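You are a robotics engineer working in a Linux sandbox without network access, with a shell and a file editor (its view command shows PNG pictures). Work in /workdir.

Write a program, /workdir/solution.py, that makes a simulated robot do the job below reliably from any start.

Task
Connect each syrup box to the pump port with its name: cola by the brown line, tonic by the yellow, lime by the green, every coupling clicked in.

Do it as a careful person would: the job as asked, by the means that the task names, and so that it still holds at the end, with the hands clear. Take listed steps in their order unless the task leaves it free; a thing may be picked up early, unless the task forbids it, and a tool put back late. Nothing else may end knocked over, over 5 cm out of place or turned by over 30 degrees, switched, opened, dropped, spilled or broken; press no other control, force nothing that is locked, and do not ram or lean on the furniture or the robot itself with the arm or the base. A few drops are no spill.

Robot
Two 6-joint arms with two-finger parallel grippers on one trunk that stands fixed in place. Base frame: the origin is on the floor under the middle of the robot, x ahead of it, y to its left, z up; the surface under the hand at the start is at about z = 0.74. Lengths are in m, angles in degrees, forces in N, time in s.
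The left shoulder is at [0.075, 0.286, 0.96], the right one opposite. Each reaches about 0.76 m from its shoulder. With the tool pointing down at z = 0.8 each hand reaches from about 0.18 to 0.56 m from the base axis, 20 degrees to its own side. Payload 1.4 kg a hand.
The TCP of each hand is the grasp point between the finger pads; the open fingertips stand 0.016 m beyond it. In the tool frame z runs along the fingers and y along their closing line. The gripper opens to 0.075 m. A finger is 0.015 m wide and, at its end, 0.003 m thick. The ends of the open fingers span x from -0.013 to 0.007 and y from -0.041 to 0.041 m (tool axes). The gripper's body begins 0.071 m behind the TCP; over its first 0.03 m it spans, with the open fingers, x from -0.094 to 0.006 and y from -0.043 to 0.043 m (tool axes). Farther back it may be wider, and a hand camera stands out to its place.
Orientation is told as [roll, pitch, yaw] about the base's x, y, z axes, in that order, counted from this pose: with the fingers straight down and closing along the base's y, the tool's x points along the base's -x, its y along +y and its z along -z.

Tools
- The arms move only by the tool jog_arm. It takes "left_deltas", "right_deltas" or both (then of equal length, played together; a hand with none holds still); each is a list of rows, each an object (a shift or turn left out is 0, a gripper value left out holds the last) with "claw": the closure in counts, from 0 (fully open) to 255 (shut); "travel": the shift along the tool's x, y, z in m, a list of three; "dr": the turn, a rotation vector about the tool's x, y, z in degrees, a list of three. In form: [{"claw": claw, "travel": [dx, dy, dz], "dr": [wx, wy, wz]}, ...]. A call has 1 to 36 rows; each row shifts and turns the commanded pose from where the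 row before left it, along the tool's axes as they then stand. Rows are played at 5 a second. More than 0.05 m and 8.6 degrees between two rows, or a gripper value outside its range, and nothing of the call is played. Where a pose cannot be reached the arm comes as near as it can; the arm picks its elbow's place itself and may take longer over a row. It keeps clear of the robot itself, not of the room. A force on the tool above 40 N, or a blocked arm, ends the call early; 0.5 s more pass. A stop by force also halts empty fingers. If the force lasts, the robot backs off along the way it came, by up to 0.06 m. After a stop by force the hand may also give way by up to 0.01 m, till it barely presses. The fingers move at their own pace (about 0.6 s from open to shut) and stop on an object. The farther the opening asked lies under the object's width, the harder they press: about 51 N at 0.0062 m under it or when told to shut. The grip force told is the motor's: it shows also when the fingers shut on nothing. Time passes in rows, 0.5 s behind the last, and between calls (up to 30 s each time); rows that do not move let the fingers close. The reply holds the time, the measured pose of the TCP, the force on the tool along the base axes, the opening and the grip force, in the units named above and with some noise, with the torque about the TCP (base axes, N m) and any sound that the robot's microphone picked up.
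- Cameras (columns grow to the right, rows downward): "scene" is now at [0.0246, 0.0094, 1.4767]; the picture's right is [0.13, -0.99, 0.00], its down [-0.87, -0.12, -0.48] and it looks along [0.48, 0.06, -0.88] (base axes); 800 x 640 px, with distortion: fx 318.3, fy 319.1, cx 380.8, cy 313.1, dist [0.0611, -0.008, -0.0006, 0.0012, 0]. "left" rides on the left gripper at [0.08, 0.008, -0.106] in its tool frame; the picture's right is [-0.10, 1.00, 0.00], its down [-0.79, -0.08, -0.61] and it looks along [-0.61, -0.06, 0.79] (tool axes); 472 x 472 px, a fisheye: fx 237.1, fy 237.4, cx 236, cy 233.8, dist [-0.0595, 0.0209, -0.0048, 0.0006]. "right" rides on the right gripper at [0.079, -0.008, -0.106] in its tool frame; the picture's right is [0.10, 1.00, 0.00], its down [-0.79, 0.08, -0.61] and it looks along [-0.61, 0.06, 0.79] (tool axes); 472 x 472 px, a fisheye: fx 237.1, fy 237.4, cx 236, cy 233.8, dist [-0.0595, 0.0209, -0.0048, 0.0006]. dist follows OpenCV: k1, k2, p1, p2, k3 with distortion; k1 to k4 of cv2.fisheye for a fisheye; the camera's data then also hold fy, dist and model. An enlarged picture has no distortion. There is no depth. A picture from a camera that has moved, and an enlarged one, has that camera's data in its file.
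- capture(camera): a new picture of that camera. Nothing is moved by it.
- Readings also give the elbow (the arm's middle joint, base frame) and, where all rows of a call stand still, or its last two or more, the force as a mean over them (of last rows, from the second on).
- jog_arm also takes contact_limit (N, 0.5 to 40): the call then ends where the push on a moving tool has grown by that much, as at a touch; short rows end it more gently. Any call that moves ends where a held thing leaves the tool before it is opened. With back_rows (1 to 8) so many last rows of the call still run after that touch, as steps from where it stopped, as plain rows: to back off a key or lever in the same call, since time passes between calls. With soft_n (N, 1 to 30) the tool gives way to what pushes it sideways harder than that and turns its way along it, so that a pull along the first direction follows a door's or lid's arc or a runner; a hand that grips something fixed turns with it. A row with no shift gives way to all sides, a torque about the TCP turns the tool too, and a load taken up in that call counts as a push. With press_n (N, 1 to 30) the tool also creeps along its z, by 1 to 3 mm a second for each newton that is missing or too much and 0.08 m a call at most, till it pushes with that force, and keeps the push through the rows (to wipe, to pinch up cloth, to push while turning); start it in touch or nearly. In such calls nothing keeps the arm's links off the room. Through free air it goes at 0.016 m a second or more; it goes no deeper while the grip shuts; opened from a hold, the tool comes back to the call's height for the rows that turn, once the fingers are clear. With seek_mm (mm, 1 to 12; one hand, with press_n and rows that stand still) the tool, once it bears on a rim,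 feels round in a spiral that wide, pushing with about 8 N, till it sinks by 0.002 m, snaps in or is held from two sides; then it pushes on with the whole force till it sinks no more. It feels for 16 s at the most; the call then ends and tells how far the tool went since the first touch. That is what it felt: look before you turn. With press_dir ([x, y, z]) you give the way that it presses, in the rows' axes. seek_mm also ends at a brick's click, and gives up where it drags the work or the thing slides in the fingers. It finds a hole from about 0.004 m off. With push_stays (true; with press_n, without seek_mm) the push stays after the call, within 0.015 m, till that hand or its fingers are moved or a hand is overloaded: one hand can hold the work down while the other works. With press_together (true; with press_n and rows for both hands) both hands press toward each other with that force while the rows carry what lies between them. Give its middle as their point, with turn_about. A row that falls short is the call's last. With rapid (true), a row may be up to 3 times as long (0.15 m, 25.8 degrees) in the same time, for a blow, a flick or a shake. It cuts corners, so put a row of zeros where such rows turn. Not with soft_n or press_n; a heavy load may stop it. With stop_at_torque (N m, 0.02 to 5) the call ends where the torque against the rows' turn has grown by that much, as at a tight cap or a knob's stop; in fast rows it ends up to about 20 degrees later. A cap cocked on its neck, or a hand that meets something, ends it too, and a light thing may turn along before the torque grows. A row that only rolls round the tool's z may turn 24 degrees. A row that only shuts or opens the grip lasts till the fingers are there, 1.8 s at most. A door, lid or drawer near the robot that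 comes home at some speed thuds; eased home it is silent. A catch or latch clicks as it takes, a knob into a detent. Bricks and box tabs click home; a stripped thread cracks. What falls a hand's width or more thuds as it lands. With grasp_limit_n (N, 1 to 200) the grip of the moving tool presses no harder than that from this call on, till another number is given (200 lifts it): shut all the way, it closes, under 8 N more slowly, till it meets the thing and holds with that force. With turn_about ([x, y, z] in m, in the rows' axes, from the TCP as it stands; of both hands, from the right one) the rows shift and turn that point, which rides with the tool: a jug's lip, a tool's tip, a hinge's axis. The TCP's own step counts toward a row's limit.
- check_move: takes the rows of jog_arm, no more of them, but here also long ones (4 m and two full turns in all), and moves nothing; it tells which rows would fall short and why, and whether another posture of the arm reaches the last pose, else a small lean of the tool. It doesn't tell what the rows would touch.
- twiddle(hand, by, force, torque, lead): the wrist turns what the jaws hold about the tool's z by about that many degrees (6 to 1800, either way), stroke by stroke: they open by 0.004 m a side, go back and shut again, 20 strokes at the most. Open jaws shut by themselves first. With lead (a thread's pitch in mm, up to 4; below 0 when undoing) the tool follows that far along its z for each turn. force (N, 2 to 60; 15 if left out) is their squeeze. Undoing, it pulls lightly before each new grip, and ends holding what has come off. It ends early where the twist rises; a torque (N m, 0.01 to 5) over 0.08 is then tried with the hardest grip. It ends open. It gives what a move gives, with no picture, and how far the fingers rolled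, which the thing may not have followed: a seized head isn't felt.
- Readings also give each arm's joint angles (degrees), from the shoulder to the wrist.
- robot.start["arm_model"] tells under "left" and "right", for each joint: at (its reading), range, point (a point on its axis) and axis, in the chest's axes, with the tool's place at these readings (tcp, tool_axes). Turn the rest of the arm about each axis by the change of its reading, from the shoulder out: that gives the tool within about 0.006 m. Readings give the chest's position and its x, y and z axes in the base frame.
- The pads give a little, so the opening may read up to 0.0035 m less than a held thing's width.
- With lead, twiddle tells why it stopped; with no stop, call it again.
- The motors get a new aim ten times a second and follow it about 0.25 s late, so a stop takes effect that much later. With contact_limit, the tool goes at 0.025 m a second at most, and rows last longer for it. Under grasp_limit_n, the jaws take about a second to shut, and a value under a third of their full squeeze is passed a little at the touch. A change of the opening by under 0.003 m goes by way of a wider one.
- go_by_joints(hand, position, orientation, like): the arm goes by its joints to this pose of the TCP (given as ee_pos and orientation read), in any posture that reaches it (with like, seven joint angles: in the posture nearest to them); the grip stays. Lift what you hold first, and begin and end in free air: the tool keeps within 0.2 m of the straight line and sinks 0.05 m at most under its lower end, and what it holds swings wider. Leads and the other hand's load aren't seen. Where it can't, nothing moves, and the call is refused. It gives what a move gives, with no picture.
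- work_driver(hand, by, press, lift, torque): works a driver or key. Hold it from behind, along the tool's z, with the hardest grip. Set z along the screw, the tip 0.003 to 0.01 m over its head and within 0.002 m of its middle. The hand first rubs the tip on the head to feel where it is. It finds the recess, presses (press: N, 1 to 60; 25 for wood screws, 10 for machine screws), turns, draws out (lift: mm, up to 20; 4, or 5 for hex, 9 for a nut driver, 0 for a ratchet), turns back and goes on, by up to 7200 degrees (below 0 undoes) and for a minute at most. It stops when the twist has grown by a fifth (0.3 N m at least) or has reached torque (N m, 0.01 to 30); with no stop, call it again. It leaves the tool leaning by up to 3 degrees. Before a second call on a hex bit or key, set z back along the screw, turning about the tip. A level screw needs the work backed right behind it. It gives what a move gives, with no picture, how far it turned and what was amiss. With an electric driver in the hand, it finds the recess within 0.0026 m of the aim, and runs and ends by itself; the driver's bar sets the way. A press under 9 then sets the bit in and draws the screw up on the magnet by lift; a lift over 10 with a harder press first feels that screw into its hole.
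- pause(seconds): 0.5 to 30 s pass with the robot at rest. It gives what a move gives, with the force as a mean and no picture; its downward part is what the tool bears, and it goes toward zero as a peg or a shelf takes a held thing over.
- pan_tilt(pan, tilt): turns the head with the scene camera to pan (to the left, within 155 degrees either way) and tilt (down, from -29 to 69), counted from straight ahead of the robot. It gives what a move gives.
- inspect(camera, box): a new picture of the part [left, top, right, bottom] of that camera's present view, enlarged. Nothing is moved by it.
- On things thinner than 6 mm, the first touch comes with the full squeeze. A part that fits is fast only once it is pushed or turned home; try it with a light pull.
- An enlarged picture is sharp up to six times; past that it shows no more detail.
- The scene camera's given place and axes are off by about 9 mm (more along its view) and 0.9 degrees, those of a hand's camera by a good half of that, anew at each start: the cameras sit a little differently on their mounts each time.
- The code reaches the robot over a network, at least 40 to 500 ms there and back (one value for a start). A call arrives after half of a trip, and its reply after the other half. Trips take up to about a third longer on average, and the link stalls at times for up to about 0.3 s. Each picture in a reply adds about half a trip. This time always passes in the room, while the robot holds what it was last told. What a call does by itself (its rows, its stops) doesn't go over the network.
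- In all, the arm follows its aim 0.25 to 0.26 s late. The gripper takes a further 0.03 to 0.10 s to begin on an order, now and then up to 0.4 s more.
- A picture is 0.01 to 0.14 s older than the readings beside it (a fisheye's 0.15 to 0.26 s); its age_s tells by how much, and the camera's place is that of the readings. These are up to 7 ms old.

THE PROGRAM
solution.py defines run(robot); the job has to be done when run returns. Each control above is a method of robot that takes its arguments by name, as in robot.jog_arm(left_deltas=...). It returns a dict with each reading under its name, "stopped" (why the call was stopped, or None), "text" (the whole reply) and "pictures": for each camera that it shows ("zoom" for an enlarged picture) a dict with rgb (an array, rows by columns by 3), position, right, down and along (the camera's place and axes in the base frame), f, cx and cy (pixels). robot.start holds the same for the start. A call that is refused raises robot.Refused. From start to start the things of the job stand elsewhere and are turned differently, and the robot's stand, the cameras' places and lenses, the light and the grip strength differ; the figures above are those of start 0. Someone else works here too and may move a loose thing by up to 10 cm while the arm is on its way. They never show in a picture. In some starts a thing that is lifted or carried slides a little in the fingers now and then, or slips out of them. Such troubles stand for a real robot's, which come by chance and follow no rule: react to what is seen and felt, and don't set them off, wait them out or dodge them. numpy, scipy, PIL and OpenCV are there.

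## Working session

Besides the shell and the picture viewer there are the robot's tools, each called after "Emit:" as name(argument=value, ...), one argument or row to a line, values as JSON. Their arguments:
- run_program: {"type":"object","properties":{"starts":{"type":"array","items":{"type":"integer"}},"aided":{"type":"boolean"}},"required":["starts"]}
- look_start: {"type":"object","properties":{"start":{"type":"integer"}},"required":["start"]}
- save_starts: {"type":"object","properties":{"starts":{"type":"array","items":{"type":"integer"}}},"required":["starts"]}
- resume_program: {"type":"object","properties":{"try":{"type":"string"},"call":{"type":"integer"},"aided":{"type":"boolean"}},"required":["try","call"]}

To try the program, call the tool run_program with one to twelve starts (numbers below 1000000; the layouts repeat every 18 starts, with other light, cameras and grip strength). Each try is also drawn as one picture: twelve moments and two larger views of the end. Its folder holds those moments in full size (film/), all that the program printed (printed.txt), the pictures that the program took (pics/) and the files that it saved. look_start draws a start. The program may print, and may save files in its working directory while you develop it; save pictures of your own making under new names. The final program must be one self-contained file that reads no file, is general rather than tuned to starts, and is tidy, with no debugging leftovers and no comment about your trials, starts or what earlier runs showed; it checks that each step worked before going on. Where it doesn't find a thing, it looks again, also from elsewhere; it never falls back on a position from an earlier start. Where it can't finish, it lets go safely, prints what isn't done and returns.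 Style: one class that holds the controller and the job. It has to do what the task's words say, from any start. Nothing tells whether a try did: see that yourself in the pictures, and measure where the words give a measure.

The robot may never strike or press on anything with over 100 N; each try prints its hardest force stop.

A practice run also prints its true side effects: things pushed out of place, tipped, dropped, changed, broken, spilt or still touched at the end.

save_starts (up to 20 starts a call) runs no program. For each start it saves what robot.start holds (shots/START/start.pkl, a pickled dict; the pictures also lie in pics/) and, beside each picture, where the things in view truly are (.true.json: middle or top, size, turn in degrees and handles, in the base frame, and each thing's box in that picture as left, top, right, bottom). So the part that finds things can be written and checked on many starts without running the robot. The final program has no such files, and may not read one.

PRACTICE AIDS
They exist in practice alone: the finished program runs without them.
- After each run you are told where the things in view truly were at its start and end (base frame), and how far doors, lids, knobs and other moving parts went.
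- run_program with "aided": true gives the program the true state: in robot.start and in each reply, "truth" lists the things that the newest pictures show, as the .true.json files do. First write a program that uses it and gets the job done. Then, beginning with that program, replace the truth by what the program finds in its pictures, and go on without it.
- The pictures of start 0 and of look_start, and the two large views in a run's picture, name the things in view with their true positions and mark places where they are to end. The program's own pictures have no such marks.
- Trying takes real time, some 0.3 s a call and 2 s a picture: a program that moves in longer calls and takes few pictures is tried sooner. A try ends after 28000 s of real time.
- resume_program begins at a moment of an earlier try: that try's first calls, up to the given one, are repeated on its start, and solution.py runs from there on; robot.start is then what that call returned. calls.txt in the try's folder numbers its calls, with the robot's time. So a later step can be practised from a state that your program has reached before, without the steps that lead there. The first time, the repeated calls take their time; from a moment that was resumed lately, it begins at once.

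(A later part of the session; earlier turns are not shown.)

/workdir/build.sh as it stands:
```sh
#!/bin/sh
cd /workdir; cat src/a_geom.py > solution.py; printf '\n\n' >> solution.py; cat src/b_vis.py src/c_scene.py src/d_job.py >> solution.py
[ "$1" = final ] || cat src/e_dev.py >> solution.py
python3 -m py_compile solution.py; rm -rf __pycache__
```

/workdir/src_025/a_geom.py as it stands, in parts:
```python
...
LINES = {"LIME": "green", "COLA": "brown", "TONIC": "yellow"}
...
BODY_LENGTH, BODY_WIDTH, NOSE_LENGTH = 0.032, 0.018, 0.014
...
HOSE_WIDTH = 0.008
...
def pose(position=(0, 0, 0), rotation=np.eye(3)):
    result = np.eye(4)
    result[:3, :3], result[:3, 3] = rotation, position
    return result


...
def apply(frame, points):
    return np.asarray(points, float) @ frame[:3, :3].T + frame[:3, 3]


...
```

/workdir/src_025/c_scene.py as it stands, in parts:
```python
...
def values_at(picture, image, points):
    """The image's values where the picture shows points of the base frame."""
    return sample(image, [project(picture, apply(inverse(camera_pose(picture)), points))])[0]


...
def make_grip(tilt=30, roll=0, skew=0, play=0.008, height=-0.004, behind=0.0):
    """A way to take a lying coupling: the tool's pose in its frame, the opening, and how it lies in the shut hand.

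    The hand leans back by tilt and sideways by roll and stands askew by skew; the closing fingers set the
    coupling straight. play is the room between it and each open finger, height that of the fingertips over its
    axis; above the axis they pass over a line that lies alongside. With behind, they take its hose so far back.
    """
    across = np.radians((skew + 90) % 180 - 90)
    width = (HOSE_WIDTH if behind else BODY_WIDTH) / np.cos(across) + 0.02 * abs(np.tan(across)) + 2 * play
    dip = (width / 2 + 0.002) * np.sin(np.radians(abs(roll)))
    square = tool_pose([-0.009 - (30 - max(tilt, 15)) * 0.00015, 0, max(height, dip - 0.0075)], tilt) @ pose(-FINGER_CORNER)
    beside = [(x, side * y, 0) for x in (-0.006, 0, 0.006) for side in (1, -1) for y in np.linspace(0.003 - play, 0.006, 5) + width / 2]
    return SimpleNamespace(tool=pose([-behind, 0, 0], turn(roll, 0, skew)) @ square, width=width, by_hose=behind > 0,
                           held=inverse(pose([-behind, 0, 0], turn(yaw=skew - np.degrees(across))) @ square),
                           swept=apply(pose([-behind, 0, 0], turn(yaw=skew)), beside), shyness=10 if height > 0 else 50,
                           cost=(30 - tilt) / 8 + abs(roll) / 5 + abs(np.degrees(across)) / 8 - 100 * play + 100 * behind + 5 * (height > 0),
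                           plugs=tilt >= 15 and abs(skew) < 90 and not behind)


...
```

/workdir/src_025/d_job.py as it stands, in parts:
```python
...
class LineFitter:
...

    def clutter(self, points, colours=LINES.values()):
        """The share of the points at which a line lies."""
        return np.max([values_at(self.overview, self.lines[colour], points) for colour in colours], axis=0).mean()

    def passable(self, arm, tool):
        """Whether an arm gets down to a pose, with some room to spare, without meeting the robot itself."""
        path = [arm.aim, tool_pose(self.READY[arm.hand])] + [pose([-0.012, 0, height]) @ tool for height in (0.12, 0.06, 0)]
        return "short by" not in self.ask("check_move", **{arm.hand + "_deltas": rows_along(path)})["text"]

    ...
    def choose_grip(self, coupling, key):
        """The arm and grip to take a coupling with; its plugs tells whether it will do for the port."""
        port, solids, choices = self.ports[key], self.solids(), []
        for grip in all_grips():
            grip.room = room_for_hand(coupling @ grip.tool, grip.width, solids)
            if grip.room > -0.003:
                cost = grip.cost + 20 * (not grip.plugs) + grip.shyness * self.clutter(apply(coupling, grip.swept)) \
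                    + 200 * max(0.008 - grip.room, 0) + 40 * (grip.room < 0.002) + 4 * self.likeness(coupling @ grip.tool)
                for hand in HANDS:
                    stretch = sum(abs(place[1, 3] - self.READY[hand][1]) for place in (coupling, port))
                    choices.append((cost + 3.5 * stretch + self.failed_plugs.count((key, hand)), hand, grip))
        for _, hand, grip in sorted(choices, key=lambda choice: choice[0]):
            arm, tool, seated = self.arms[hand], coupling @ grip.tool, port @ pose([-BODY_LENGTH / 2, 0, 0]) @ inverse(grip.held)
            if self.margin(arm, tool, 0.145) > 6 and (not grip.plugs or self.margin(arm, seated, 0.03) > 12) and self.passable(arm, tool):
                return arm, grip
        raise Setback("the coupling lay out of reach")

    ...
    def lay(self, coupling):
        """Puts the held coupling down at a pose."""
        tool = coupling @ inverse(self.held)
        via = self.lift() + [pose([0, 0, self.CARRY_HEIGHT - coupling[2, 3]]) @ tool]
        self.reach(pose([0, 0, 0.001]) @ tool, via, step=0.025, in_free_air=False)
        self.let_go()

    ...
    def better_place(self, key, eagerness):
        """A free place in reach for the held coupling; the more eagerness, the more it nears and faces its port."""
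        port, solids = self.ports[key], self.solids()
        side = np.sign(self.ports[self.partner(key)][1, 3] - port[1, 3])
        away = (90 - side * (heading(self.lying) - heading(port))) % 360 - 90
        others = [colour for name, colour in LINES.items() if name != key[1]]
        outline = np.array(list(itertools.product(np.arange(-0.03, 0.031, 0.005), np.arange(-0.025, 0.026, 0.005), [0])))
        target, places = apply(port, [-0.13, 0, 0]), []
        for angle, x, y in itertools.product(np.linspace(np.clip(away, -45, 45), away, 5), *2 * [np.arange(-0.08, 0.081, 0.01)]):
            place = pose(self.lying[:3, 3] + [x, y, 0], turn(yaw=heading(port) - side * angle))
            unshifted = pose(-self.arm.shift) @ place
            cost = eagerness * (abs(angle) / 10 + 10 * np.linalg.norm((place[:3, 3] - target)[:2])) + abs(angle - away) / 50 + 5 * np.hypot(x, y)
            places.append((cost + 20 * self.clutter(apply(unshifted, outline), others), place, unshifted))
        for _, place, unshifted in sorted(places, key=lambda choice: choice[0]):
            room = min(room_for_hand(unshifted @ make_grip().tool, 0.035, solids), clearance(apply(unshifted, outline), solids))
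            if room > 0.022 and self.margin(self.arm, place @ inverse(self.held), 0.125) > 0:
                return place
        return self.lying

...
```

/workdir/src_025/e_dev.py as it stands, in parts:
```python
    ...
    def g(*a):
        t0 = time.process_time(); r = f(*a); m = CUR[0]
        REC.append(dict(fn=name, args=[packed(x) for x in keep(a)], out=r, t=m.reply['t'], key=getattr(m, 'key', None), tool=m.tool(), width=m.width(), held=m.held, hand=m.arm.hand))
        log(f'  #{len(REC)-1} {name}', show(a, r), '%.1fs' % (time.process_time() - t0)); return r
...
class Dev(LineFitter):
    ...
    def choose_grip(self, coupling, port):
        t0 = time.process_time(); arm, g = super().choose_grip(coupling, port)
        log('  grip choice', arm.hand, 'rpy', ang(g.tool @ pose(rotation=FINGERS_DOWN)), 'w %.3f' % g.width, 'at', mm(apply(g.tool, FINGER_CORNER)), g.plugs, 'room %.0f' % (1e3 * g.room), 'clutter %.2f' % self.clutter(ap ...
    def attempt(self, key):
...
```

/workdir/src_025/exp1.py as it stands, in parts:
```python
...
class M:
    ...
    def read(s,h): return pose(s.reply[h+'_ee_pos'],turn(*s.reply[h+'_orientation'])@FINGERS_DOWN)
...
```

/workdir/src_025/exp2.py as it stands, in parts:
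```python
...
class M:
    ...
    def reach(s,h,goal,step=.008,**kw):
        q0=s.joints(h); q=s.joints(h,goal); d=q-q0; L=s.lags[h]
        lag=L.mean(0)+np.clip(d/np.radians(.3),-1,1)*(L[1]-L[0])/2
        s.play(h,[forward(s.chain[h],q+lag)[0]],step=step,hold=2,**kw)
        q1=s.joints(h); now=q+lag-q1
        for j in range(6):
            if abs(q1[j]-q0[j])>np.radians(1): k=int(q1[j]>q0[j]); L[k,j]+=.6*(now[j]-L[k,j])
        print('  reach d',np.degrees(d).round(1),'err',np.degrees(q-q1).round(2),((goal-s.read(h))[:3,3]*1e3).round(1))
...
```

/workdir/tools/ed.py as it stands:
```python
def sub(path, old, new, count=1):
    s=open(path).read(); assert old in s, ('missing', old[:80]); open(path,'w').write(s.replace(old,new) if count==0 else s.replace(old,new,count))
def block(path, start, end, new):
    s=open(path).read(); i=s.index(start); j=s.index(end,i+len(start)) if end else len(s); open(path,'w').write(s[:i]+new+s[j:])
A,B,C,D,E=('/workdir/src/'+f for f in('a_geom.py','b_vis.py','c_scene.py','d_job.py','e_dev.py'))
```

```bash
cd /workdir && cat > /tmp/e.py <<'E'
exec(open('/workdir/tools/ed.py').read())
sub(C,'''    across = np.radians((skew + 90) % 180 - 90)
    width = (HOSE_WIDTH if behind else BODY_WIDTH) / np.cos(across) + 0.02 * abs(np.tan(across)) + 2 * play
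''','''    across, thickness = np.radians((skew + 90) % 180 - 90), HOSE_WIDTH if behind else BODY_WIDTH
    width = thickness / np.cos(across) + 0.02 * abs(np.tan(across)) + 2 * play
''')
sub(C,'np.linspace(0.003 - play, 0.006, 5) + width / 2]','np.linspace(thickness + 0.006, width + 0.012, 5) / 2]')
block(D,'    def clutter(','    def passable','''    def clutter(self, points, name):
        """The share of the points at which another line than the named one lies."""
        images = [self.lines[colour] for other, colour in LINES.items() if other != name]
        return np.max([values_at(self.overview, image, points) for image in images], axis=0).mean()

''')
sub(D,'self.clutter(apply(coupling, grip.swept))','self.clutter(apply(coupling, grip.swept), key[1])')
sub(D,'''        others = [colour for name, colour in LINES.items() if name != key[1]]
''','')
sub(D,'self.clutter(apply(unshifted, outline), others)','self.clutter(apply(unshifted, outline), key[1])')
sub(D,'self.reach(pose([0, 0, 0.001]) @ tool, via, step=0.025, in_free_air=False)','self.reach(pose([0, 0, 0.005]) @ tool, via, step=0.025, in_free_air=False)')
sub(E,'self.clutter(apply(coupling, g.swept))','self.clutter(apply(coupling, g.swept), port[1])')
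E
python3 /tmp/e.py && ./build.sh && timeout 500 python3 tools/fake.py 2>&1 | tail -3
```

```text
All three lines are connected and every coupling has clicked in.
attempts 6 plugged 6 t 137.0
rows 788 29.6s
```

Emit:
run_program(
  starts=[216,217,218,219,221,223,225,227,230,232,233,237],
)

```text
start 216: the program ran to its end; ended at 384 s after 213 calls; force stops 0; side effects: none; picture: runs/026_start216/film.png
truly, at the start (base frame, m): green line middle [0.434, -0.007, 0.744]; green coupling middle [0.421, 0.259, 0.749], turned 180.0 degrees; green coupling middle [0.446, -0.272, 0.749], turned 180.0 degrees; brown line middle [0.39, 0.006, 0.744]; brown coupling middle [0.381, 0.272, 0.749], turned 179.0 degrees; brown coupling middle [0.399, -0.26, 0.749], turned 179.0 degrees; yellow line middle [0.307, 0.01, 0.744]; yellow coupling middle [0.301, 0.276, 0.749], turned 178.0 degrees; yellow coupling middle [0.313, -0.256, 0.749], turned 179.0 degrees; syrup pump unit middle [0.556, -0.141, 0.794], turned -89.0 degrees; lime syrup box middle [0.571, 0.05, 0.786], turned -90.0 degrees; tonic syrup box middle [0.571, 0.155, 0.786], turned -90.0 degrees; teal takeaway box inner wall middle [0.405, 0.379, 0.741], turned to 0.0 degrees (shut 90.0, open 0.0); cola syrup box middle [0.571, 0.26, 0.786], turned -90.0 degrees; teal takeaway box left front ear middle [0.307, 0.423, 0.741], turned to 0.0 degrees (shut 90.0, open 0.0); teal takeaway box wall top middle [0.405, 0.401, 0.741], turned to 0.0 degrees (shut 90.0, open 0.0)
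truly, at the end (base frame, m): green line middle [0.356, -0.011, 0.761]; green coupling middle [0.477, 0.05, 0.782], turned -79.0 degrees; green coupling middle [0.477, -0.143, 0.782], turned -116.0 degrees; brown line middle [0.364, 0.084, 0.759]; brown coupling middle [0.477, 0.26, 0.782], turned -66.0 degrees; brown coupling middle [0.476, -0.063, 0.782], turned -135.0 degrees; yellow line middle [0.373, -0.033, 0.762]; yellow coupling middle [0.477, 0.154, 0.782], turned -66.0 degrees; yellow coupling middle [0.477, -0.222, 0.782], turned 142.0 degrees; teal takeaway box left front ear middle [0.307, 0.423, 0.741], turned to 0.0 degrees (shut 90.0, open 0.0); teal takeaway box left side middle [0.307, 0.528, 0.741], turned to 0.0 degrees (shut 90.0, open 0.0); small green bottle middle [0.265, -0.615, 0.802], turned -14.0 degrees; teal takeaway box front wall middle [0.405, 0.424, 0.741], turned to -0.0 degrees (shut 90.0, open 0.0); teal takeaway box wall top middle [0.405, 0.401, 0.741], turned to 0.0 degrees (shut 90.0, open 0.0); small purple bottle middle [0.35, -0.615, 0.802], turned 5.0 degrees; teal takeaway box middle [0.405, 0.528, 0.741], turned 0.0 degrees
truly, parts that move: teal takeaway box inner wall turns from 90 (shut) to 0 (open) degrees: 0 at the start, 0 to 0 on the way, 0 at the end; teal takeaway box left front ear turns from 90 (shut) to 0 (open) degrees: 0 at the start, 0 to 0 on the way, 0 at the end; teal takeaway box wall top turns from 90 (shut) to 0 (open) degrees: 0 at the start, 0 to 0 on the way, 0 at the end; teal takeaway box left side turns from 90 (shut) to 0 (open) degrees: 0 at the start, 0 to 0 on the way, 0 at the end; teal takeaway box front wall turns from 90 (shut) to 0 (open) degrees: -0 at the start, -0 to -0 on the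 way, -0 at the end; teal takeaway box left back ear turns from 90 (shut) to 0 (open) degrees: 0 at the start, 0 to 0 on the way, 0 at the end; teal takeaway box right front ear turns from 90 (shut) to 0 (open) degrees: 0 at the start, 0 to 0 on the way, 0 at the end
All three lines are connected and every coupling has clicked in.
attempts 6 plugged 6 t 382.7

start 217: the program ran to its end; ended at 382 s after 244 calls; force stops 0; side effects: none; picture: runs/026_start217/film.png
truly, at the start (base frame, m): green line middle [0.486, 0.083, 0.744]; green coupling middle [0.503, 0.348, 0.749], turned 174.0 degrees; green coupling middle [0.47, -0.183, 0.749], turned 173.0 degrees; brown line middle [0.428, 0.11, 0.744]; brown coupling middle [0.424, 0.376, 0.749], turned 178.0 degrees; brown coupling middle [0.432, -0.156, 0.749], turned 178.0 degrees; yellow line middle [0.357, 0.085, 0.744]; yellow coupling middle [0.341, 0.35, 0.749], turned -180.0 degrees; yellow coupling middle [0.372, -0.181, 0.749], turned -179.0 degrees; small green bottle middle [0.315, -0.515, 0.802], turned -14.0 degrees; small purple bottle middle [0.4, -0.515, 0.802], turned 5.0 degrees; small blue bottle middle [0.315, -0.625, 0.802], turned -7.0 degrees; small orange bottle middle [0.4, -0.625, 0.802], turned 9.0 degrees; lime syrup box middle [0.621, 0.15, 0.786], turned -90.0 degrees; tonic syrup box middle [0.621, 0.255, 0.786], turned -90.0 degrees; syrup pump unit middle [0.607, -0.07, 0.794], turned -96.0 degrees
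truly, at the end (base frame, m): green line middle [0.388, 0.061, 0.76]; green coupling middle [0.527, 0.15, 0.782], turned -71.0 degrees; green coupling middle [0.514, -0.059, 0.782], turned 155.0 degrees; brown line middle [0.41, 0.191, 0.765]; brown coupling middle [0.527, 0.36, 0.782], turned 2.0 degrees; brown coupling middle [0.523, 0.02, 0.782], turned -174.0 degrees; yellow line middle [0.418, 0.061, 0.772]; yellow coupling middle [0.527, 0.254, 0.782], turned -14.0 degrees; yellow coupling middle [0.505, -0.138, 0.782], turned -129.0 degrees; small green bottle middle [0.315, -0.515, 0.802], turned -14.0 degrees; small purple bottle middle [0.4, -0.515, 0.802], turned 5.0 degrees; teal takeaway box left front ear middle [0.357, 0.523, 0.741], turned to 0.0 degrees (shut 90.0, open 0.0); small blue bottle middle [0.315, -0.625, 0.802], turned -7.0 degrees; teal takeaway box inner wall middle [0.455, 0.479, 0.741], turned to 0.0 degrees (shut 90.0, open 0.0); teal takeaway box left side middle [0.357, 0.628, 0.741], turned to 0.0 degrees (shut 90.0, open 0.0); teal takeaway box wall top middle [0.455, 0.501, 0.741], turned to 0.0 degrees (shut 90.0, open 0.0)
truly, parts that move: teal takeaway box left front ear turns from 90 (shut) to 0 (open) degrees: 0 at the start, 0 to 0 on the way, 0 at the end; teal takeaway box left side turns from 90 (shut) to 0 (open) degrees: 0 at the start, 0 to 0 on the way, 0 at the end; teal takeaway box inner wall turns from 90 (shut) to 0 (open) degrees: 0 at the start, 0 to 0 on the way, 0 at the end; teal takeaway box wall top turns from 90 (shut) to 0 (open) degrees: 0 at the start, 0 to 0 on the way, 0 at the end; teal takeaway box front wall turns from 90 (shut) to 0 (open) degrees: -0 at the start, -0 to -0 on the way,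 -0 at the end; teal takeaway box right front ear turns from 90 (shut) to 0 (open) degrees: 0 at the start, 0 to 0 on the way, 0 at the end
All three lines are connected and every coupling has clicked in.
attempts 7 plugged 6 t 380.7

start 218: the program ran to its end; ended at 341 s after 212 calls; force stops 0; side effects: none; picture: runs/026_start218/film.png
truly, at the start (base frame, m): green line middle [0.429, -0.016, 0.744]; green coupling middle [0.437, 0.25, 0.749], turned 176.0 degrees; green coupling middle [0.422, -0.281, 0.749], turned 175.0 degrees; brown line middle [0.383, -0.014, 0.744]; brown coupling middle [0.386, 0.252, 0.749], turned 177.0 degrees; brown coupling middle [0.38, -0.28, 0.749], turned 176.0 degrees; yellow line middle [0.308, -0.064, 0.744]; yellow coupling middle [0.306, 0.202, 0.749], turned 177.0 degrees; yellow coupling middle [0.31, -0.33, 0.749], turned 178.0 degrees; syrup pump unit middle [0.556, -0.21, 0.794], turned -88.0 degrees; lime syrup box middle [0.571, 0.0, 0.786], turned -90.0 degrees; tonic syrup box middle [0.571, 0.105, 0.786], turned -90.0 degrees; teal takeaway box inner wall middle [0.405, 0.329, 0.741], turned to 0.0 degrees (shut 90.0, open 0.0); cola syrup box middle [0.571, 0.21, 0.786], turned -90.0 degrees; teal takeaway box left front ear middle [0.307, 0.373, 0.741], turned to 0.0 degrees (shut 90.0, open 0.0); teal takeaway box wall top middle [0.405, 0.351, 0.741], turned to 0.0 degrees (shut 90.0, open 0.0)
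truly, at the end (base frame, m): green line middle [0.359, -0.075, 0.761]; green coupling middle [0.477, 0.0, 0.782], turned -116.0 degrees; green coupling middle [0.477, -0.211, 0.782], turned -151.0 degrees; brown line middle [0.37, 0.025, 0.759]; brown coupling middle [0.477, 0.21, 0.782], turned -100.0 degrees; brown coupling middle [0.476, -0.131, 0.782], turned -138.0 degrees; yellow line middle [0.378, -0.092, 0.762]; yellow coupling middle [0.477, 0.104, 0.782], turned -54.0 degrees; yellow coupling middle [0.476, -0.29, 0.782], turned -156.0 degrees; teal takeaway box left side middle [0.307, 0.478, 0.741], turned to 0.0 degrees (shut 90.0, open 0.0); teal takeaway box left front ear middle [0.307, 0.373, 0.741], turned to 0.0 degrees (shut 90.0, open 0.0); teal takeaway box left back ear middle [0.307, 0.581, 0.741], turned to 0.0 degrees (shut 90.0, open 0.0); teal takeaway box middle [0.405, 0.478, 0.741], turned 0.0 degrees; teal takeaway box front wall middle [0.405, 0.374, 0.741], turned to -0.0 degrees (shut 90.0, open 0.0); teal takeaway box wall top middle [0.405, 0.351, 0.741], turned to 0.0 degrees (shut 90.0, open 0.0); teal takeaway box back wall middle [0.405, 0.582, 0.741], turned to -0.0 degrees (shut 90.0, open 0.0)
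truly, parts that move: teal takeaway box inner wall turns from 90 (shut) to 0 (open) degrees: 0 at the start, 0 to 0 on the way, 0 at the end; teal takeaway box left front ear turns from 90 (shut) to 0 (open) degrees: 0 at the start, 0 to 0 on the way, 0 at the end; teal takeaway box wall top turns from 90 (shut) to 0 (open) degrees: 0 at the start, 0 to 0 on the way, 0 at the end; teal takeaway box left side turns from 90 (shut) to 0 (open) degrees: 0 at the start, 0 to 0 on the way, 0 at the end; teal takeaway box left back ear turns from 90 (shut) to 0 (open) degrees: 0 at the start, 0 to 0 on the way, 0 at the end; teal takeaway box front wall turns from 90 (shut) to 0 (open) degrees: -0 at the start, -0 to -0 on the way, -0 at the end; teal takeaway box back wall turns from 90 (shut) to 0 (open) degrees: -0 at the start, -0 to -0 on the way, -0 at the end; teal takeaway box right front ear turns from 90 (shut) to 0 (open) degrees: 0 at the start, 0 to 0 on the way, 0 at the end
All three lines are connected and every coupling has clicked in.
attempts 6 plugged 6 t 339.5

start 219: the program ran to its end; ended at 323 s after 219 calls; force stops 0; side effects: none; picture: runs/026_start219/film.png
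truly, at the start (base frame, m): green line middle [0.476, 0.013, 0.744]; green coupling middle [0.473, 0.279, 0.749], turned 178.0 degrees; green coupling middle [0.478, -0.253, 0.749], turned 177.0 degrees; brown line middle [0.366, -0.009, 0.744]; brown coupling middle [0.32, 0.252, 0.749], turned -177.0 degrees; brown coupling middle [0.429, -0.267, 0.749], turned -174.0 degrees; yellow line middle [0.407, 0.041, 0.746]; yellow coupling middle [0.423, 0.305, 0.749], turned 179.0 degrees; yellow coupling middle [0.353, -0.219, 0.749], turned -106.0 degrees; syrup pump unit middle [0.594, -0.17, 0.794], turned -87.0 degrees; lime syrup box middle [0.621, 0.05, 0.786], turned -90.0 degrees; small green bottle middle [0.315, -0.615, 0.802], turned -14.0 degrees; tonic syrup box middle [0.621, 0.155, 0.786], turned -90.0 degrees; small purple bottle middle [0.4, -0.615, 0.802], turned 5.0 degrees
truly, at the end (base frame, m): green line middle [0.411, -0.039, 0.765]; green coupling middle [0.527, 0.05, 0.782], turned -76.0 degrees; green coupling middle [0.527, -0.169, 0.782], turned -178.0 degrees; brown line middle [0.422, 0.071, 0.758]; brown coupling middle [0.527, 0.26, 0.781], turned 10.0 degrees; brown coupling middle [0.526, -0.089, 0.782], turned 140.0 degrees; yellow line middle [0.43, -0.046, 0.765]; yellow coupling middle [0.527, 0.154, 0.782], turned -36.0 degrees; yellow coupling middle [0.526, -0.248, 0.782], turned -169.0 degrees; teal takeaway box left front ear middle [0.357, 0.423, 0.741], turned to 0.0 degrees (shut 90.0, open 0.0); teal takeaway box left side middle [0.357, 0.528, 0.741], turned to 0.0 degrees (shut 90.0, open 0.0); small green bottle middle [0.315, -0.615, 0.802], turned -14.0 degrees; small purple bottle middle [0.4, -0.615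, 0.802], turned 5.0 degrees; teal takeaway box left back ear middle [0.357, 0.631, 0.741], turned to 0.0 degrees (shut 90.0, open 0.0); teal takeaway box front wall middle [0.455, 0.424, 0.741], turned to -0.0 degrees (shut 90.0, open 0.0); teal takeaway box middle [0.455, 0.528, 0.741], turned 0.0 degrees
truly, parts that move: teal takeaway box left front ear turns from 90 (shut) to 0 (open) degrees: 0 at the start, 0 to 0 on the way, 0 at the end; teal takeaway box left side turns from 90 (shut) to 0 (open) degrees: 0 at the start, 0 to 0 on the way, 0 at the end; teal takeaway box left back ear turns from 90 (shut) to 0 (open) degrees: 0 at the start, 0 to 0 on the way, 0 at the end; teal takeaway box front wall turns from 90 (shut) to 0 (open) degrees: -0 at the start, -0 to -0 on the way, -0 at the end; teal takeaway box wall top turns from 90 (shut) to 0 (open) degrees: 0 at the start, 0 to 0 on the way, 0 at the end; teal takeaway box inner wall turns from 90 (shut) to 0 (open) degrees: 0 at the start, 0 to 0 on the way, 0 at the end; teal takeaway box right front ear turns from 90 (shut) to 0 (open) degrees: 0 at the start, 0 to 0 on the way, 0 at the end
All three lines are connected and every coupling has clicked in.
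attempts 6 plugged 6 t 322.2

start 221: the program ran to its end; ended at 349 s after 220 calls; force stops 0; side effects: none; picture: runs/026_start221/film.png
truly, at the start (base frame, m): green line middle [0.423, 0.046, 0.744]; green coupling middle [0.425, 0.312, 0.749], turned 177.0 degrees; green coupling middle [0.42, -0.22, 0.749], turned 176.0 degrees; brown line middle [0.375, 0.055, 0.744]; brown coupling middle [0.374, 0.321, 0.749], turned 177.0 degrees; brown coupling middle [0.376, -0.211, 0.749], turned 177.0 degrees; yellow line middle [0.282, 0.031, 0.744]; yellow coupling middle [0.304, 0.296, 0.749], turned 172.0 degrees; yellow coupling middle [0.259, -0.234, 0.749], turned 173.0 degrees; syrup pump unit middle [0.537, -0.109, 0.794], turned -90.0 degrees; lime syrup box middle [0.571, 0.1, 0.786], turned -90.0 degrees; tonic syrup box middle [0.571, 0.205, 0.786], turned -90.0 degrees; small green bottle middle [0.265, -0.565, 0.802], turned -14.0 degrees; small purple bottle middle [0.35, -0.565, 0.802], turned 5.0 degrees; cola syrup box middle [0.566, 0.311, 0.786], turned -90.0 degrees
truly, at the end (base frame, m): green line middle [0.359, 0.018, 0.762]; green coupling middle [0.476, 0.1, 0.782], turned 91.0 degrees; green coupling middle [0.477, -0.118, 0.782], turned 159.0 degrees; brown line middle [0.373, 0.121, 0.759]; brown coupling middle [0.477, 0.311, 0.782], turned -31.0 degrees; brown coupling middle [0.476, -0.038, 0.782], turned 131.0 degrees; yellow line middle [0.38, 0.004, 0.763]; yellow coupling middle [0.477, 0.204, 0.782], turned -47.0 degrees; yellow coupling middle [0.477, -0.197, 0.782], turned 167.0 degrees; small green bottle middle [0.265, -0.565, 0.802], turned -14.0 degrees; teal takeaway box left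 front ear middle [0.307, 0.473, 0.741], turned to 0.0 degrees (shut 90.0, open 0.0); small purple bottle middle [0.35, -0.565, 0.802], turned 5.0 degrees; teal takeaway box left side middle [0.307, 0.578, 0.741], turned to 0.0 degrees (shut 90.0, open 0.0); teal takeaway box wall top middle [0.405, 0.451, 0.741], turned to 0.0 degrees (shut 90.0, open 0.0); teal takeaway box front wall middle [0.405, 0.474, 0.741], turned to -0.0 degrees (shut 90.0, open 0.0); teal takeaway box inner wall middle [0.405, 0.429, 0.741], turned to 0.0 degrees (shut 90.0, open 0.0)
truly, parts that move: teal takeaway box left front ear turns from 90 (shut) to 0 (open) degrees: 0 at the start, 0 to 0 on the way, 0 at the end; teal takeaway box left side turns from 90 (shut) to 0 (open) degrees: 0 at the start, 0 to 0 on the way, 0 at the end; teal takeaway box wall top turns from 90 (shut) to 0 (open) degrees: 0 at the start, 0 to 0 on the way, 0 at the end; teal takeaway box inner wall turns from 90 (shut) to 0 (open) degrees: 0 at the start, 0 to 0 on the way, 0 at the end; teal takeaway box front wall turns from 90 (shut) to 0 (open) degrees: -0 at the start, -0 to -0 on the way, -0 at the end; teal takeaway box right front ear turns from 90 (shut) to 0 (open) degrees: 0 at the start, 0 to 0 on the way, 0 at the end; teal takeaway box left back ear turns from 90 (shut) to 0 (open) degrees: 0 at the start, 0 to 0 on the way, 0 at the end
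All three lines are connected and every coupling has clicked in.
attempts 6 plugged 6 t 348.4

start 223: the program ran to its end; ended at 332 s after 209 calls; force stops 0; side effects: none; picture: runs/026_start223/film.png
truly, at the start (base frame, m): green line middle [0.429, 0.061, 0.744]; green coupling middle [0.429, 0.327, 0.749], turned 177.0 degrees; green coupling middle [0.428, -0.205, 0.749], turned 177.0 degrees; brown line middle [0.385, 0.064, 0.744]; brown coupling middle [0.384, 0.33, 0.749], turned 177.0 degrees; brown coupling middle [0.386, -0.202, 0.749], turned 177.0 degrees; yellow line middle [0.301, 0.054, 0.744]; yellow coupling middle [0.321, 0.319, 0.749], turned 172.0 degrees; yellow coupling middle [0.28, -0.211, 0.749], turned 173.0 degrees; syrup pump unit middle [0.547, -0.094, 0.794], turned -92.0 degrees; lime syrup box middle [0.571, 0.1, 0.786], turned -90.0 degrees; tonic syrup box middle [0.571, 0.205, 0.786], turned -90.0 degrees
truly, at the end (base frame, m): green line middle [0.357, 0.034, 0.761]; green coupling middle [0.477, 0.1, 0.782], turned -115.0 degrees; green coupling middle [0.477, -0.099, 0.782], turned -152.0 degrees; brown line middle [0.366, 0.13, 0.759]; brown coupling middle [0.477, 0.31, 0.782], turned -43.0 degrees; brown coupling middle [0.476, -0.019, 0.782], turned -109.0 degrees; yellow line middle [0.374, 0.014, 0.762]; yellow coupling middle [0.477, 0.204, 0.782], turned -50.0 degrees; yellow coupling middle [0.476, -0.178, 0.782], turned -98.0 degrees; small green bottle middle [0.265, -0.565, 0.802], turned -14.0 degrees; teal takeaway box left front ear middle [0.307, 0.473, 0.741], turned to 0.0 degrees (shut 90.0, open 0.0); small purple bottle middle [0.35, -0.565, 0.802], turned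 5.0 degrees; teal takeaway box left side middle [0.307, 0.578, 0.741], turned to 0.0 degrees (shut 90.0, open 0.0); teal takeaway box wall top middle [0.405, 0.451, 0.741], turned to 0.0 degrees (shut 90.0, open 0.0); teal takeaway box front wall middle [0.405, 0.474, 0.741], turned to -0.0 degrees (shut 90.0, open 0.0); teal takeaway box inner wall middle [0.405, 0.429, 0.741], turned to 0.0 degrees (shut 90.0, open 0.0)
truly, parts that move: teal takeaway box left front ear turns from 90 (shut) to 0 (open) degrees: 0 at the start, 0 to 0 on the way, 0 at the end; teal takeaway box left side turns from 90 (shut) to 0 (open) degrees: 0 at the start, 0 to 0 on the way, 0 at the end; teal takeaway box wall top turns from 90 (shut) to 0 (open) degrees: 0 at the start, 0 to 0 on the way, 0 at the end; teal takeaway box front wall turns from 90 (shut) to 0 (open) degrees: -0 at the start, -0 to -0 on the way, -0 at the end; teal takeaway box inner wall turns from 90 (shut) to 0 (open) degrees: 0 at the start, 0 to 0 on the way, 0 at the end; teal takeaway box right front ear turns from 90 (shut) to 0 (open) degrees: 0 at the start, 0 to 0 on the way, 0 at the end
All three lines are connected and every coupling has clicked in.
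attempts 6 plugged 6 t 331.1

start 225: the program ran to its end; ended at 363 s after 240 calls; force stops 0; side effects: none; picture: runs/026_start225/film.png
truly, at the start (base frame, m): green line middle [0.447, 0.146, 0.744]; green coupling middle [0.453, 0.412, 0.749], turned 176.0 degrees; green coupling middle [0.441, -0.12, 0.749], turned 176.0 degrees; brown line middle [0.387, 0.18, 0.744]; brown coupling middle [0.375, 0.446, 0.749], turned 180.0 degrees; brown coupling middle [0.4, -0.086, 0.749], turned 180.0 degrees; yellow line middle [0.339, 0.169, 0.744]; yellow coupling middle [0.336, 0.435, 0.749], turned 177.0 degrees; yellow coupling middle [0.341, -0.097, 0.749], turned 178.0 degrees; teal takeaway box left front ear middle [0.307, 0.573, 0.741], turned to 0.0 degrees (shut 90.0, open 0.0); teal takeaway box inner wall middle [0.405, 0.529, 0.741], turned to 0.0 degrees (shut 90.0, open 0.0); teal takeaway box wall top middle [0.405, 0.551, 0.741], turned to 0.0 degrees (shut 90.0, open 0.0); teal takeaway box front wall middle [0.405, 0.574, 0.741], turned to -0.0 degrees (shut 90.0, open 0.0); teal takeaway box left side middle [0.307, 0.678, 0.741], turned to 0.0 degrees (shut 90.0, open 0.0); teal takeaway box middle [0.405, 0.678, 0.741], turned 0.0 degrees; syrup pump unit middle [0.554, -0.003, 0.794], turned -92.0 degrees
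truly, at the end (base frame, m): green line middle [0.358, 0.131, 0.762]; green coupling middle [0.477, 0.2, 0.782], turned -65.0 degrees; green coupling middle [0.477, -0.007, 0.782], turned -103.0 degrees; brown line middle [0.368, 0.229, 0.759]; brown coupling middle [0.477, 0.41, 0.782], turned 35.0 degrees; brown coupling middle [0.477, 0.073, 0.782], turned -157.0 degrees; yellow line middle [0.377, 0.109, 0.763]; yellow coupling middle [0.477, 0.304, 0.782], turned -29.0 degrees; yellow coupling middle [0.476, -0.086, 0.782], turned 179.0 degrees; small green bottle middle [0.265, -0.465, 0.802], turned -14.0 degrees; small purple bottle middle [0.35, -0.465, 0.802], turned 5.0 degrees; small blue bottle middle [0.265, -0.575, 0.802], turned -7.0 degrees; small orange bottle middle [0.35, -0.575, 0.802], turned 9.0 degrees; teal takeaway box left front ear middle [0.307, 0.573, 0.741], turned to -0.0 degrees (shut 90.0, open 0.0); teal takeaway box inner wall middle [0.405, 0.529, 0.741], turned to 0.0 degrees (shut 90.0, open 0.0); teal takeaway box wall top middle [0.405, 0.551, 0.741], turned to 0.0 degrees (shut 90.0, open 0.0)
truly, parts that move: teal takeaway box left front ear turns from 90 (shut) to 0 (open) degrees: 0 at the start, 0 to 0 on the way, -0 at the end; teal takeaway box inner wall turns from 90 (shut) to 0 (open) degrees: 0 at the start, 0 to 0 on the way, 0 at the end; teal takeaway box wall top turns from 90 (shut) to 0 (open) degrees: 0 at the start, 0 to 0 on the way, 0 at the end; teal takeaway box front wall turns from 90 (shut) to 0 (open) degrees: -0 at the start, -0 to -0 on the way, -0 at the end; teal takeaway box left side turns from 90 (shut) to 0 (open) degrees: 0 at the start, 0 to 0 on the way, 0 at the end; teal takeaway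 box right front ear turns from 90 (shut) to 0 (open) degrees: 0 at the start, 0 to 0 on the way, -0 at the end
All three lines are connected and every coupling has clicked in.
attempts 7 plugged 6 t 361.6

start 227: the program ran to its end; ended at 374 s after 236 calls; force stops 0; side effects: none; picture: runs/026_start227/film.png
truly, at the start (base frame, m): green line middle [0.497, 0.038, 0.744]; green coupling middle [0.513, 0.304, 0.749], turned 174.0 degrees; green coupling middle [0.482, -0.227, 0.749], turned 174.0 degrees; brown line middle [0.445, 0.013, 0.744]; brown coupling middle [0.447, 0.28, 0.749], turned 177.0 degrees; brown coupling middle [0.444, -0.252, 0.749], turned 176.0 degrees; yellow line middle [0.357, 0.026, 0.744]; yellow coupling middle [0.381, 0.291, 0.749], turned 172.0 degrees; yellow coupling middle [0.332, -0.239, 0.749], turned 172.0 degrees; small green bottle middle [0.315, -0.615, 0.802], turned -14.0 degrees; small purple bottle middle [0.4, -0.615, 0.802], turned 5.0 degrees; small blue bottle middle [0.315, -0.725, 0.802], turned -7.0 degrees; small orange bottle middle [0.4, -0.725, 0.802], turned 9.0 degrees; lime syrup box middle [0.621, 0.05, 0.786], turned -90.0 degrees; tonic syrup box middle [0.621, 0.155, 0.786], turned -90.0 degrees; teal takeaway box inner wall middle [0.455, 0.379, 0.741], turned to 0.0 degrees (shut 90.0, open 0.0)
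truly, at the end (base frame, m): green line middle [0.412, -0.04, 0.761]; green coupling middle [0.527, 0.05, 0.782], turned -105.0 degrees; green coupling middle [0.526, -0.186, 0.782], turned -151.0 degrees; brown line middle [0.43, 0.062, 0.759]; brown coupling middle [0.527, 0.259, 0.782], turned -99.0 degrees; brown coupling middle [0.526, -0.106, 0.782], turned -169.0 degrees; yellow line middle [0.436, -0.055, 0.764]; yellow coupling middle [0.527, 0.154, 0.782], turned -66.0 degrees; yellow coupling middle [0.524, -0.265, 0.782], turned -135.0 degrees; teal takeaway box left front ear middle [0.357, 0.423, 0.741], turned to 0.0 degrees (shut 90.0, open 0.0); teal takeaway box left side middle [0.357, 0.528, 0.741], turned to 0.0 degrees (shut 90.0, open 0.0); small green bottle middle [0.315, -0.615, 0.802], turned -14.0 degrees; small purple bottle middle [0.4, -0.615, 0.802], turned 5.0 degrees; teal takeaway box front wall middle [0.455, 0.424, 0.741], turned to -0.0 degrees (shut 90.0, open 0.0); teal takeaway box wall top middle [0.455, 0.401, 0.741], turned to 0.0 degrees (shut 90.0, open 0.0); teal takeaway box left back ear middle [0.357, 0.631, 0.741], turned to 0.0 degrees (shut 90.0, open 0.0)
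truly, parts that move: teal takeaway box inner wall turns from 90 (shut) to 0 (open) degrees: 0 at the start, 0 to 0 on the way, 0 at the end; teal takeaway box left front ear turns from 90 (shut) to 0 (open) degrees: 0 at the start, 0 to 0 on the way, 0 at the end; teal takeaway box left side turns from 90 (shut) to 0 (open) degrees: 0 at the start, 0 to 0 on the way, 0 at the end; teal takeaway box front wall turns from 90 (shut) to 0 (open) degrees: -0 at the start, -0 to -0 on the way, -0 at the end; teal takeaway box wall top turns from 90 (shut) to 0 (open) degrees: 0 at the start, 0 to 0 on the way, 0 at the end; teal takeaway box left back ear turns from 90 (shut) to 0 (open) degrees: 0 at the start, 0 to 0 on the way, 0 at the end; teal takeaway box right front ear turns from 90 (shut) to 0 (open) degrees: 0 at the start, 0 to 0 on the way, 0 at the end
All three lines are connected and every coupling has clicked in.
attempts 7 plugged 6 t 373.1

start 230: the program ran to its end; ended at 378 s after 268 calls; force stops 0; side effects: none; picture: runs/026_start230/film.png
truly, at the start (base frame, m): green line middle [0.482, -0.01, 0.744]; green coupling middle [0.482, 0.256, 0.749], turned 178.0 degrees; green coupling middle [0.482, -0.276, 0.749], turned 177.0 degrees; brown line middle [0.435, 0.006, 0.744]; brown coupling middle [0.444, 0.272, 0.749], turned 175.0 degrees; brown coupling middle [0.426, -0.259, 0.749], turned 175.0 degrees; yellow line middle [0.349, -0.006, 0.744]; yellow coupling middle [0.377, 0.258, 0.749], turned 171.0 degrees; yellow coupling middle [0.321, -0.271, 0.749], turned 171.0 degrees; syrup pump unit middle [0.593, -0.162, 0.794], turned -89.0 degrees; lime syrup box middle [0.621, 0.05, 0.786], turned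 -90.0 degrees; tonic syrup box middle [0.621, 0.155, 0.786], turned -90.0 degrees; small green bottle middle [0.315, -0.615, 0.802], turned -14.0 degrees; small purple bottle middle [0.4, -0.615, 0.802], turned 5.0 degrees; teal takeaway box inner wall middle [0.455, 0.379, 0.741], turned to 0.0 degrees (shut 90.0, open 0.0); teal takeaway box left front ear middle [0.357, 0.423, 0.741], turned to 0.0 degrees (shut 90.0, open 0.0)
truly, at the end (base frame, m): green line middle [0.412, -0.028, 0.763]; green coupling middle [0.527, 0.05, 0.782], turned -168.0 degrees; green coupling middle [0.527, -0.162, 0.782], turned -165.0 degrees; brown line middle [0.418, 0.079, 0.759]; brown coupling middle [0.527, 0.26, 0.782], turned -103.0 degrees; brown coupling middle [0.526, -0.082, 0.782], turned 109.0 degrees; yellow line middle [0.428, -0.044, 0.763]; yellow coupling middle [0.527, 0.154, 0.782], turned -73.0 degrees; yellow coupling middle [0.526, -0.241, 0.782], turned -100.0 degrees; teal takeaway box left front ear middle [0.357, 0.423, 0.741], turned to 0.0 degrees (shut 90.0, open 0.0); teal takeaway box left side middle [0.357, 0.528, 0.741], turned to 0.0 degrees (shut 90.0, open 0.0); small green bottle middle [0.315, -0.615, 0.802], turned -14.0 degrees; small purple bottle middle [0.4, -0.615, 0.802], turned 5.0 degrees; teal takeaway box front wall middle [0.455, 0.424, 0.741], turned to -0.0 degrees (shut 90.0, open 0.0); teal takeaway box wall top middle [0.455, 0.401, 0.741], turned to 0.0 degrees (shut 90.0, open 0.0); teal takeaway box inner wall middle [0.455, 0.379, 0.741], turned to 0.0 degrees (shut 90.0, open 0.0)
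truly, parts that move: teal takeaway box inner wall turns from 90 (shut) to 0 (open) degrees: 0 at the start, 0 to 0 on the way, 0 at the end; teal takeaway box left front ear turns from 90 (shut) to 0 (open) degrees: 0 at the start, 0 to 0 on the way, 0 at the end; teal takeaway box left side turns from 90 (shut) to 0 (open) degrees: 0 at the start, 0 to 0 on the way, 0 at the end; teal takeaway box front wall turns from 90 (shut) to 0 (open) degrees: -0 at the start, -0 to -0 on the way, -0 at the end; teal takeaway box wall top turns from 90 (shut) to 0 (open) degrees: 0 at the start, 0 to 0 on the way, 0 at the end; teal takeaway box left back ear turns from 90 (shut) to 0 (open) degrees: 0 at the start, 0 to 0 on the way, 0 at the end; teal takeaway box right front ear turns from 90 (shut) to 0 (open) degrees: 0 at the start, 0 to 0 on the way, 0 at the end
COLA box: the coupling was not where it had been seen
All three lines are connected and every coupling has clicked in.
attempts 7 plugged 6 t 377.1

start 232: the program ran to its end; ended at 503 s after 337 calls; force stops 0; side effects: none; picture: runs/026_start232/film.png
truly, at the start (base frame, m): green line middle [0.482, 0.14, 0.744]; green coupling middle [0.482, 0.406, 0.749], turned 178.0 degrees; green coupling middle [0.482, -0.126, 0.749], turned 177.0 degrees; brown line middle [0.444, 0.162, 0.744]; brown coupling middle [0.445, 0.428, 0.749], turned 177.0 degrees; brown coupling middle [0.444, -0.104, 0.749], turned 177.0 degrees; yellow line middle [0.363, 0.161, 0.744]; yellow coupling middle [0.345, 0.426, 0.749], turned -179.0 degrees; yellow coupling middle [0.381, -0.104, 0.749], turned -179.0 degrees; small green bottle middle [0.315, -0.465, 0.802], turned -14.0 degrees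; small purple bottle middle [0.4, -0.465, 0.802], turned 5.0 degrees; small blue bottle middle [0.315, -0.575, 0.802], turned -7.0 degrees; small orange bottle middle [0.4, -0.575, 0.802], turned 9.0 degrees; lime syrup box middle [0.621, 0.2, 0.786], turned -90.0 degrees; tonic syrup box middle [0.621, 0.305, 0.786], turned -90.0 degrees; bitters stand middle [0.615, -0.505, 0.76], turned 0.0 degrees
truly, at the end (base frame, m): green line middle [0.388, 0.148, 0.762]; green coupling middle [0.527, 0.2, 0.782], turned -110.0 degrees; green coupling middle [0.48, 0.0, 0.781], turned -145.0 degrees; brown line middle [0.398, 0.24, 0.759]; brown coupling middle [0.527, 0.41, 0.782], turned -82.0 degrees; brown coupling middle [0.488, 0.079, 0.782], turned 107.0 degrees; yellow line middle [0.4, 0.122, 0.76]; yellow coupling middle [0.527, 0.304, 0.782], turned -78.0 degrees; yellow coupling middle [0.471, -0.079, 0.782], turned -100.0 degrees; small green bottle middle [0.315, -0.465, 0.802], turned -14.0 degrees; small purple bottle middle [0.4, -0.465, 0.802], turned 5.0 degrees; small blue bottle middle [0.315, -0.575, 0.802], turned -7.0 degrees; teal takeaway box left front ear middle [0.357, 0.574, 0.741], turned to -0.0 degrees (shut 90.0, open 0.0); small orange bottle middle [0.4, -0.575, 0.802], turned 9.0 degrees; teal takeaway box inner wall middle [0.456, 0.53, 0.741], turned to 0.0 degrees (shut 90.0, open 0.0); teal takeaway box wall top middle [0.456, 0.553, 0.741], turned to 0.0 degrees (shut 90.0, open 0.0)
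truly, parts that move: teal takeaway box left front ear turns from 90 (shut) to 0 (open) degrees: 0 at the start, 0 to 0 on the way, -0 at the end; teal takeaway box inner wall turns from 90 (shut) to 0 (open) degrees: 0 at the start, 0 to 0 on the way, 0 at the end; teal takeaway box wall top turns from 90 (shut) to 0 (open) degrees: 0 at the start, 0 to 0 on the way, 0 at the end; teal takeaway box front wall turns from 90 (shut) to 0 (open) degrees: 0 at the start, 0 to 0 on the way, -0 at the end; teal takeaway box right front ear turns from 90 (shut) to 0 (open) degrees: 0 at the start, 0 to 0 on the way, -0 at the end; teal takeaway box left side turns from 90 (shut) to 0 (open) degrees: -0 at the start, -0 to -0 on the way, -0 at the end
TONIC pump: a pose was out of reach
TONIC pump: the port was not where it had been seen
All three lines are connected and every coupling has clicked in.
attempts 9 plugged 6 t 501.8

start 233: the program ran to its end; ended at 375 s after 239 calls; force stops 0; side effects: none; picture: runs/026_start233/film.png
truly, at the start (base frame, m): green line middle [0.449, 0.088, 0.744]; green coupling middle [0.452, 0.354, 0.749], turned 177.0 degrees; green coupling middle [0.445, -0.178, 0.749], turned 176.0 degrees; brown line middle [0.342, 0.028, 0.744]; brown coupling middle [0.405, 0.286, 0.749], turned 168.0 degrees; brown coupling middle [0.282, -0.231, 0.749], turned 169.0 degrees; yellow line middle [0.301, 0.054, 0.746]; yellow coupling middle [0.312, 0.308, 0.749], turned 157.0 degrees; yellow coupling middle [0.399, -0.185, 0.749], turned -53.0 degrees; syrup pump unit middle [0.554, -0.121, 0.794], turned -89.0 degrees; lime syrup box middle [0.571, 0.1, 0.786], turned -90.0 degrees; tonic syrup box middle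 [0.571, 0.205, 0.786], turned -90.0 degrees
truly, at the end (base frame, m): green line middle [0.358, 0.022, 0.761]; green coupling middle [0.477, 0.1, 0.782], turned -98.0 degrees; green coupling middle [0.477, -0.123, 0.782], turned -138.0 degrees; brown line middle [0.372, 0.119, 0.759]; brown coupling middle [0.477, 0.31, 0.782], turned -78.0 degrees; brown coupling middle [0.476, -0.043, 0.782], turned 148.0 degrees; yellow line middle [0.39, -0.002, 0.761]; yellow coupling middle [0.477, 0.204, 0.782], turned -37.0 degrees; yellow coupling middle [0.476, -0.202, 0.782], turned -172.0 degrees; small green bottle middle [0.265, -0.565, 0.802], turned -14.0 degrees; teal takeaway box left front ear middle [0.307, 0.473, 0.741], turned to 0.0 degrees (shut 90.0, open 0.0); small purple bottle middle [0.35, -0.565, 0.802], turned 5.0 degrees; teal takeaway box left side middle [0.307, 0.578, 0.741], turned to 0.0 degrees (shut 90.0, open 0.0); teal takeaway box wall top middle [0.405, 0.451, 0.741], turned to 0.0 degrees (shut 90.0, open 0.0); teal takeaway box front wall middle [0.405, 0.474, 0.741], turned to -0.0 degrees (shut 90.0, open 0.0); teal takeaway box inner wall middle [0.405, 0.429, 0.741], turned to 0.0 degrees (shut 90.0, open 0.0)
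truly, parts that move: teal takeaway box left front ear turns from 90 (shut) to 0 (open) degrees: 0 at the start, 0 to 0 on the way, 0 at the end; teal takeaway box left side turns from 90 (shut) to 0 (open) degrees: 0 at the start, 0 to 0 on the way, 0 at the end; teal takeaway box wall top turns from 90 (shut) to 0 (open) degrees: 0 at the start, 0 to 0 on the way, 0 at the end; teal takeaway box front wall turns from 90 (shut) to 0 (open) degrees: -0 at the start, -0 to -0 on the way, -0 at the end; teal takeaway box inner wall turns from 90 (shut) to 0 (open) degrees: 0 at the start, 0 to 0 on the way, 0 at the end; teal takeaway box right front ear turns from 90 (shut) to 0 (open) degrees: 0 at the start, 0 to 0 on the way, 0 at the end
All three lines are connected and every coupling has clicked in.
attempts 7 plugged 6 t 373.9

start 237: the program ran to its end; ended at 359 s after 225 calls; force stops 0; side effects: none; picture: runs/026_start237/film.png
truly, at the start (base frame, m): green line middle [0.476, 0.013, 0.744]; green coupling middle [0.473, 0.279, 0.749], turned 178.0 degrees; green coupling middle [0.478, -0.253, 0.749], turned 177.0 degrees; brown line middle [0.366, -0.009, 0.744]; brown coupling middle [0.32, 0.252, 0.749], turned -177.0 degrees; brown coupling middle [0.429, -0.267, 0.749], turned -174.0 degrees; yellow line middle [0.407, 0.041, 0.746]; yellow coupling middle [0.423, 0.305, 0.749], turned 179.0 degrees; yellow coupling middle [0.353, -0.219, 0.749], turned -106.0 degrees; teal takeaway box left front ear middle [0.357, 0.423, 0.741], turned to 0.0 degrees (shut 90.0, open 0.0); teal takeaway box left side middle [0.357, 0.528, 0.741], turned to 0.0 degrees (shut 90.0, open 0.0); teal takeaway box front wall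 middle [0.455, 0.424, 0.741], turned to -0.0 degrees (shut 90.0, open 0.0); teal takeaway box wall top middle [0.455, 0.401, 0.741], turned to 0.0 degrees (shut 90.0, open 0.0); teal takeaway box inner wall middle [0.455, 0.379, 0.741], turned to 0.0 degrees (shut 90.0, open 0.0); teal takeaway box middle [0.455, 0.528, 0.741], turned 0.0 degrees; teal takeaway box left back ear middle [0.357, 0.631, 0.741], turned to 0.0 degrees (shut 90.0, open 0.0)
truly, at the end (base frame, m): green line middle [0.412, -0.039, 0.767]; green coupling middle [0.527, 0.05, 0.782], turned -61.0 degrees; green coupling middle [0.527, -0.17, 0.782], turned -156.0 degrees; brown line middle [0.421, 0.072, 0.759]; brown coupling middle [0.527, 0.26, 0.782], turned -24.0 degrees; brown coupling middle [0.526, -0.09, 0.782], turned 162.0 degrees; yellow line middle [0.432, -0.042, 0.77]; yellow coupling middle [0.527, 0.154, 0.782], turned 121.0 degrees; yellow coupling middle [0.526, -0.248, 0.782], turned -39.0 degrees; teal takeaway box left front ear middle [0.357, 0.423, 0.741], turned to 0.0 degrees (shut 90.0, open 0.0); teal takeaway box left side middle [0.357, 0.528, 0.741], turned to 0.0 degrees (shut 90.0, open 0.0); small green bottle middle [0.315, -0.615, 0.802], turned -14.0 degrees; small purple bottle middle [0.4, -0.615, 0.802], turned 5.0 degrees; teal takeaway box left back ear middle [0.357, 0.631, 0.741], turned to 0.0 degrees (shut 90.0, open 0.0); teal takeaway box front wall middle [0.455, 0.424, 0.741], turned to -0.0 degrees (shut 90.0, open 0.0); teal takeaway box middle [0.455, 0.528, 0.741], turned 0.0 degrees
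truly, parts that move: teal takeaway box left front ear turns from 90 (shut) to 0 (open) degrees: 0 at the start, 0 to 0 on the way, 0 at the end; teal takeaway box left side turns from 90 (shut) to 0 (open) degrees: 0 at the start, 0 to 0 on the way, 0 at the end; teal takeaway box front wall turns from 90 (shut) to 0 (open) degrees: -0 at the start, -0 to -0 on the way, -0 at the end; teal takeaway box wall top turns from 90 (shut) to 0 (open) degrees: 0 at the start, 0 to 0 on the way, 0 at the end; teal takeaway box inner wall turns from 90 (shut) to 0 (open) degrees: 0 at the start, 0 to 0 on the way, 0 at the end; teal takeaway box left back ear turns from 90 (shut) to 0 (open) degrees: 0 at the start, 0 to 0 on the way, 0 at the end; teal takeaway box right front ear turns from 90 (shut) to 0 (open) degrees: 0 at the start, 0 to 0 on the way, 0 at the end
All three lines are connected and every coupling has clicked in.
attempts 6 plugged 6 t 357.8
```

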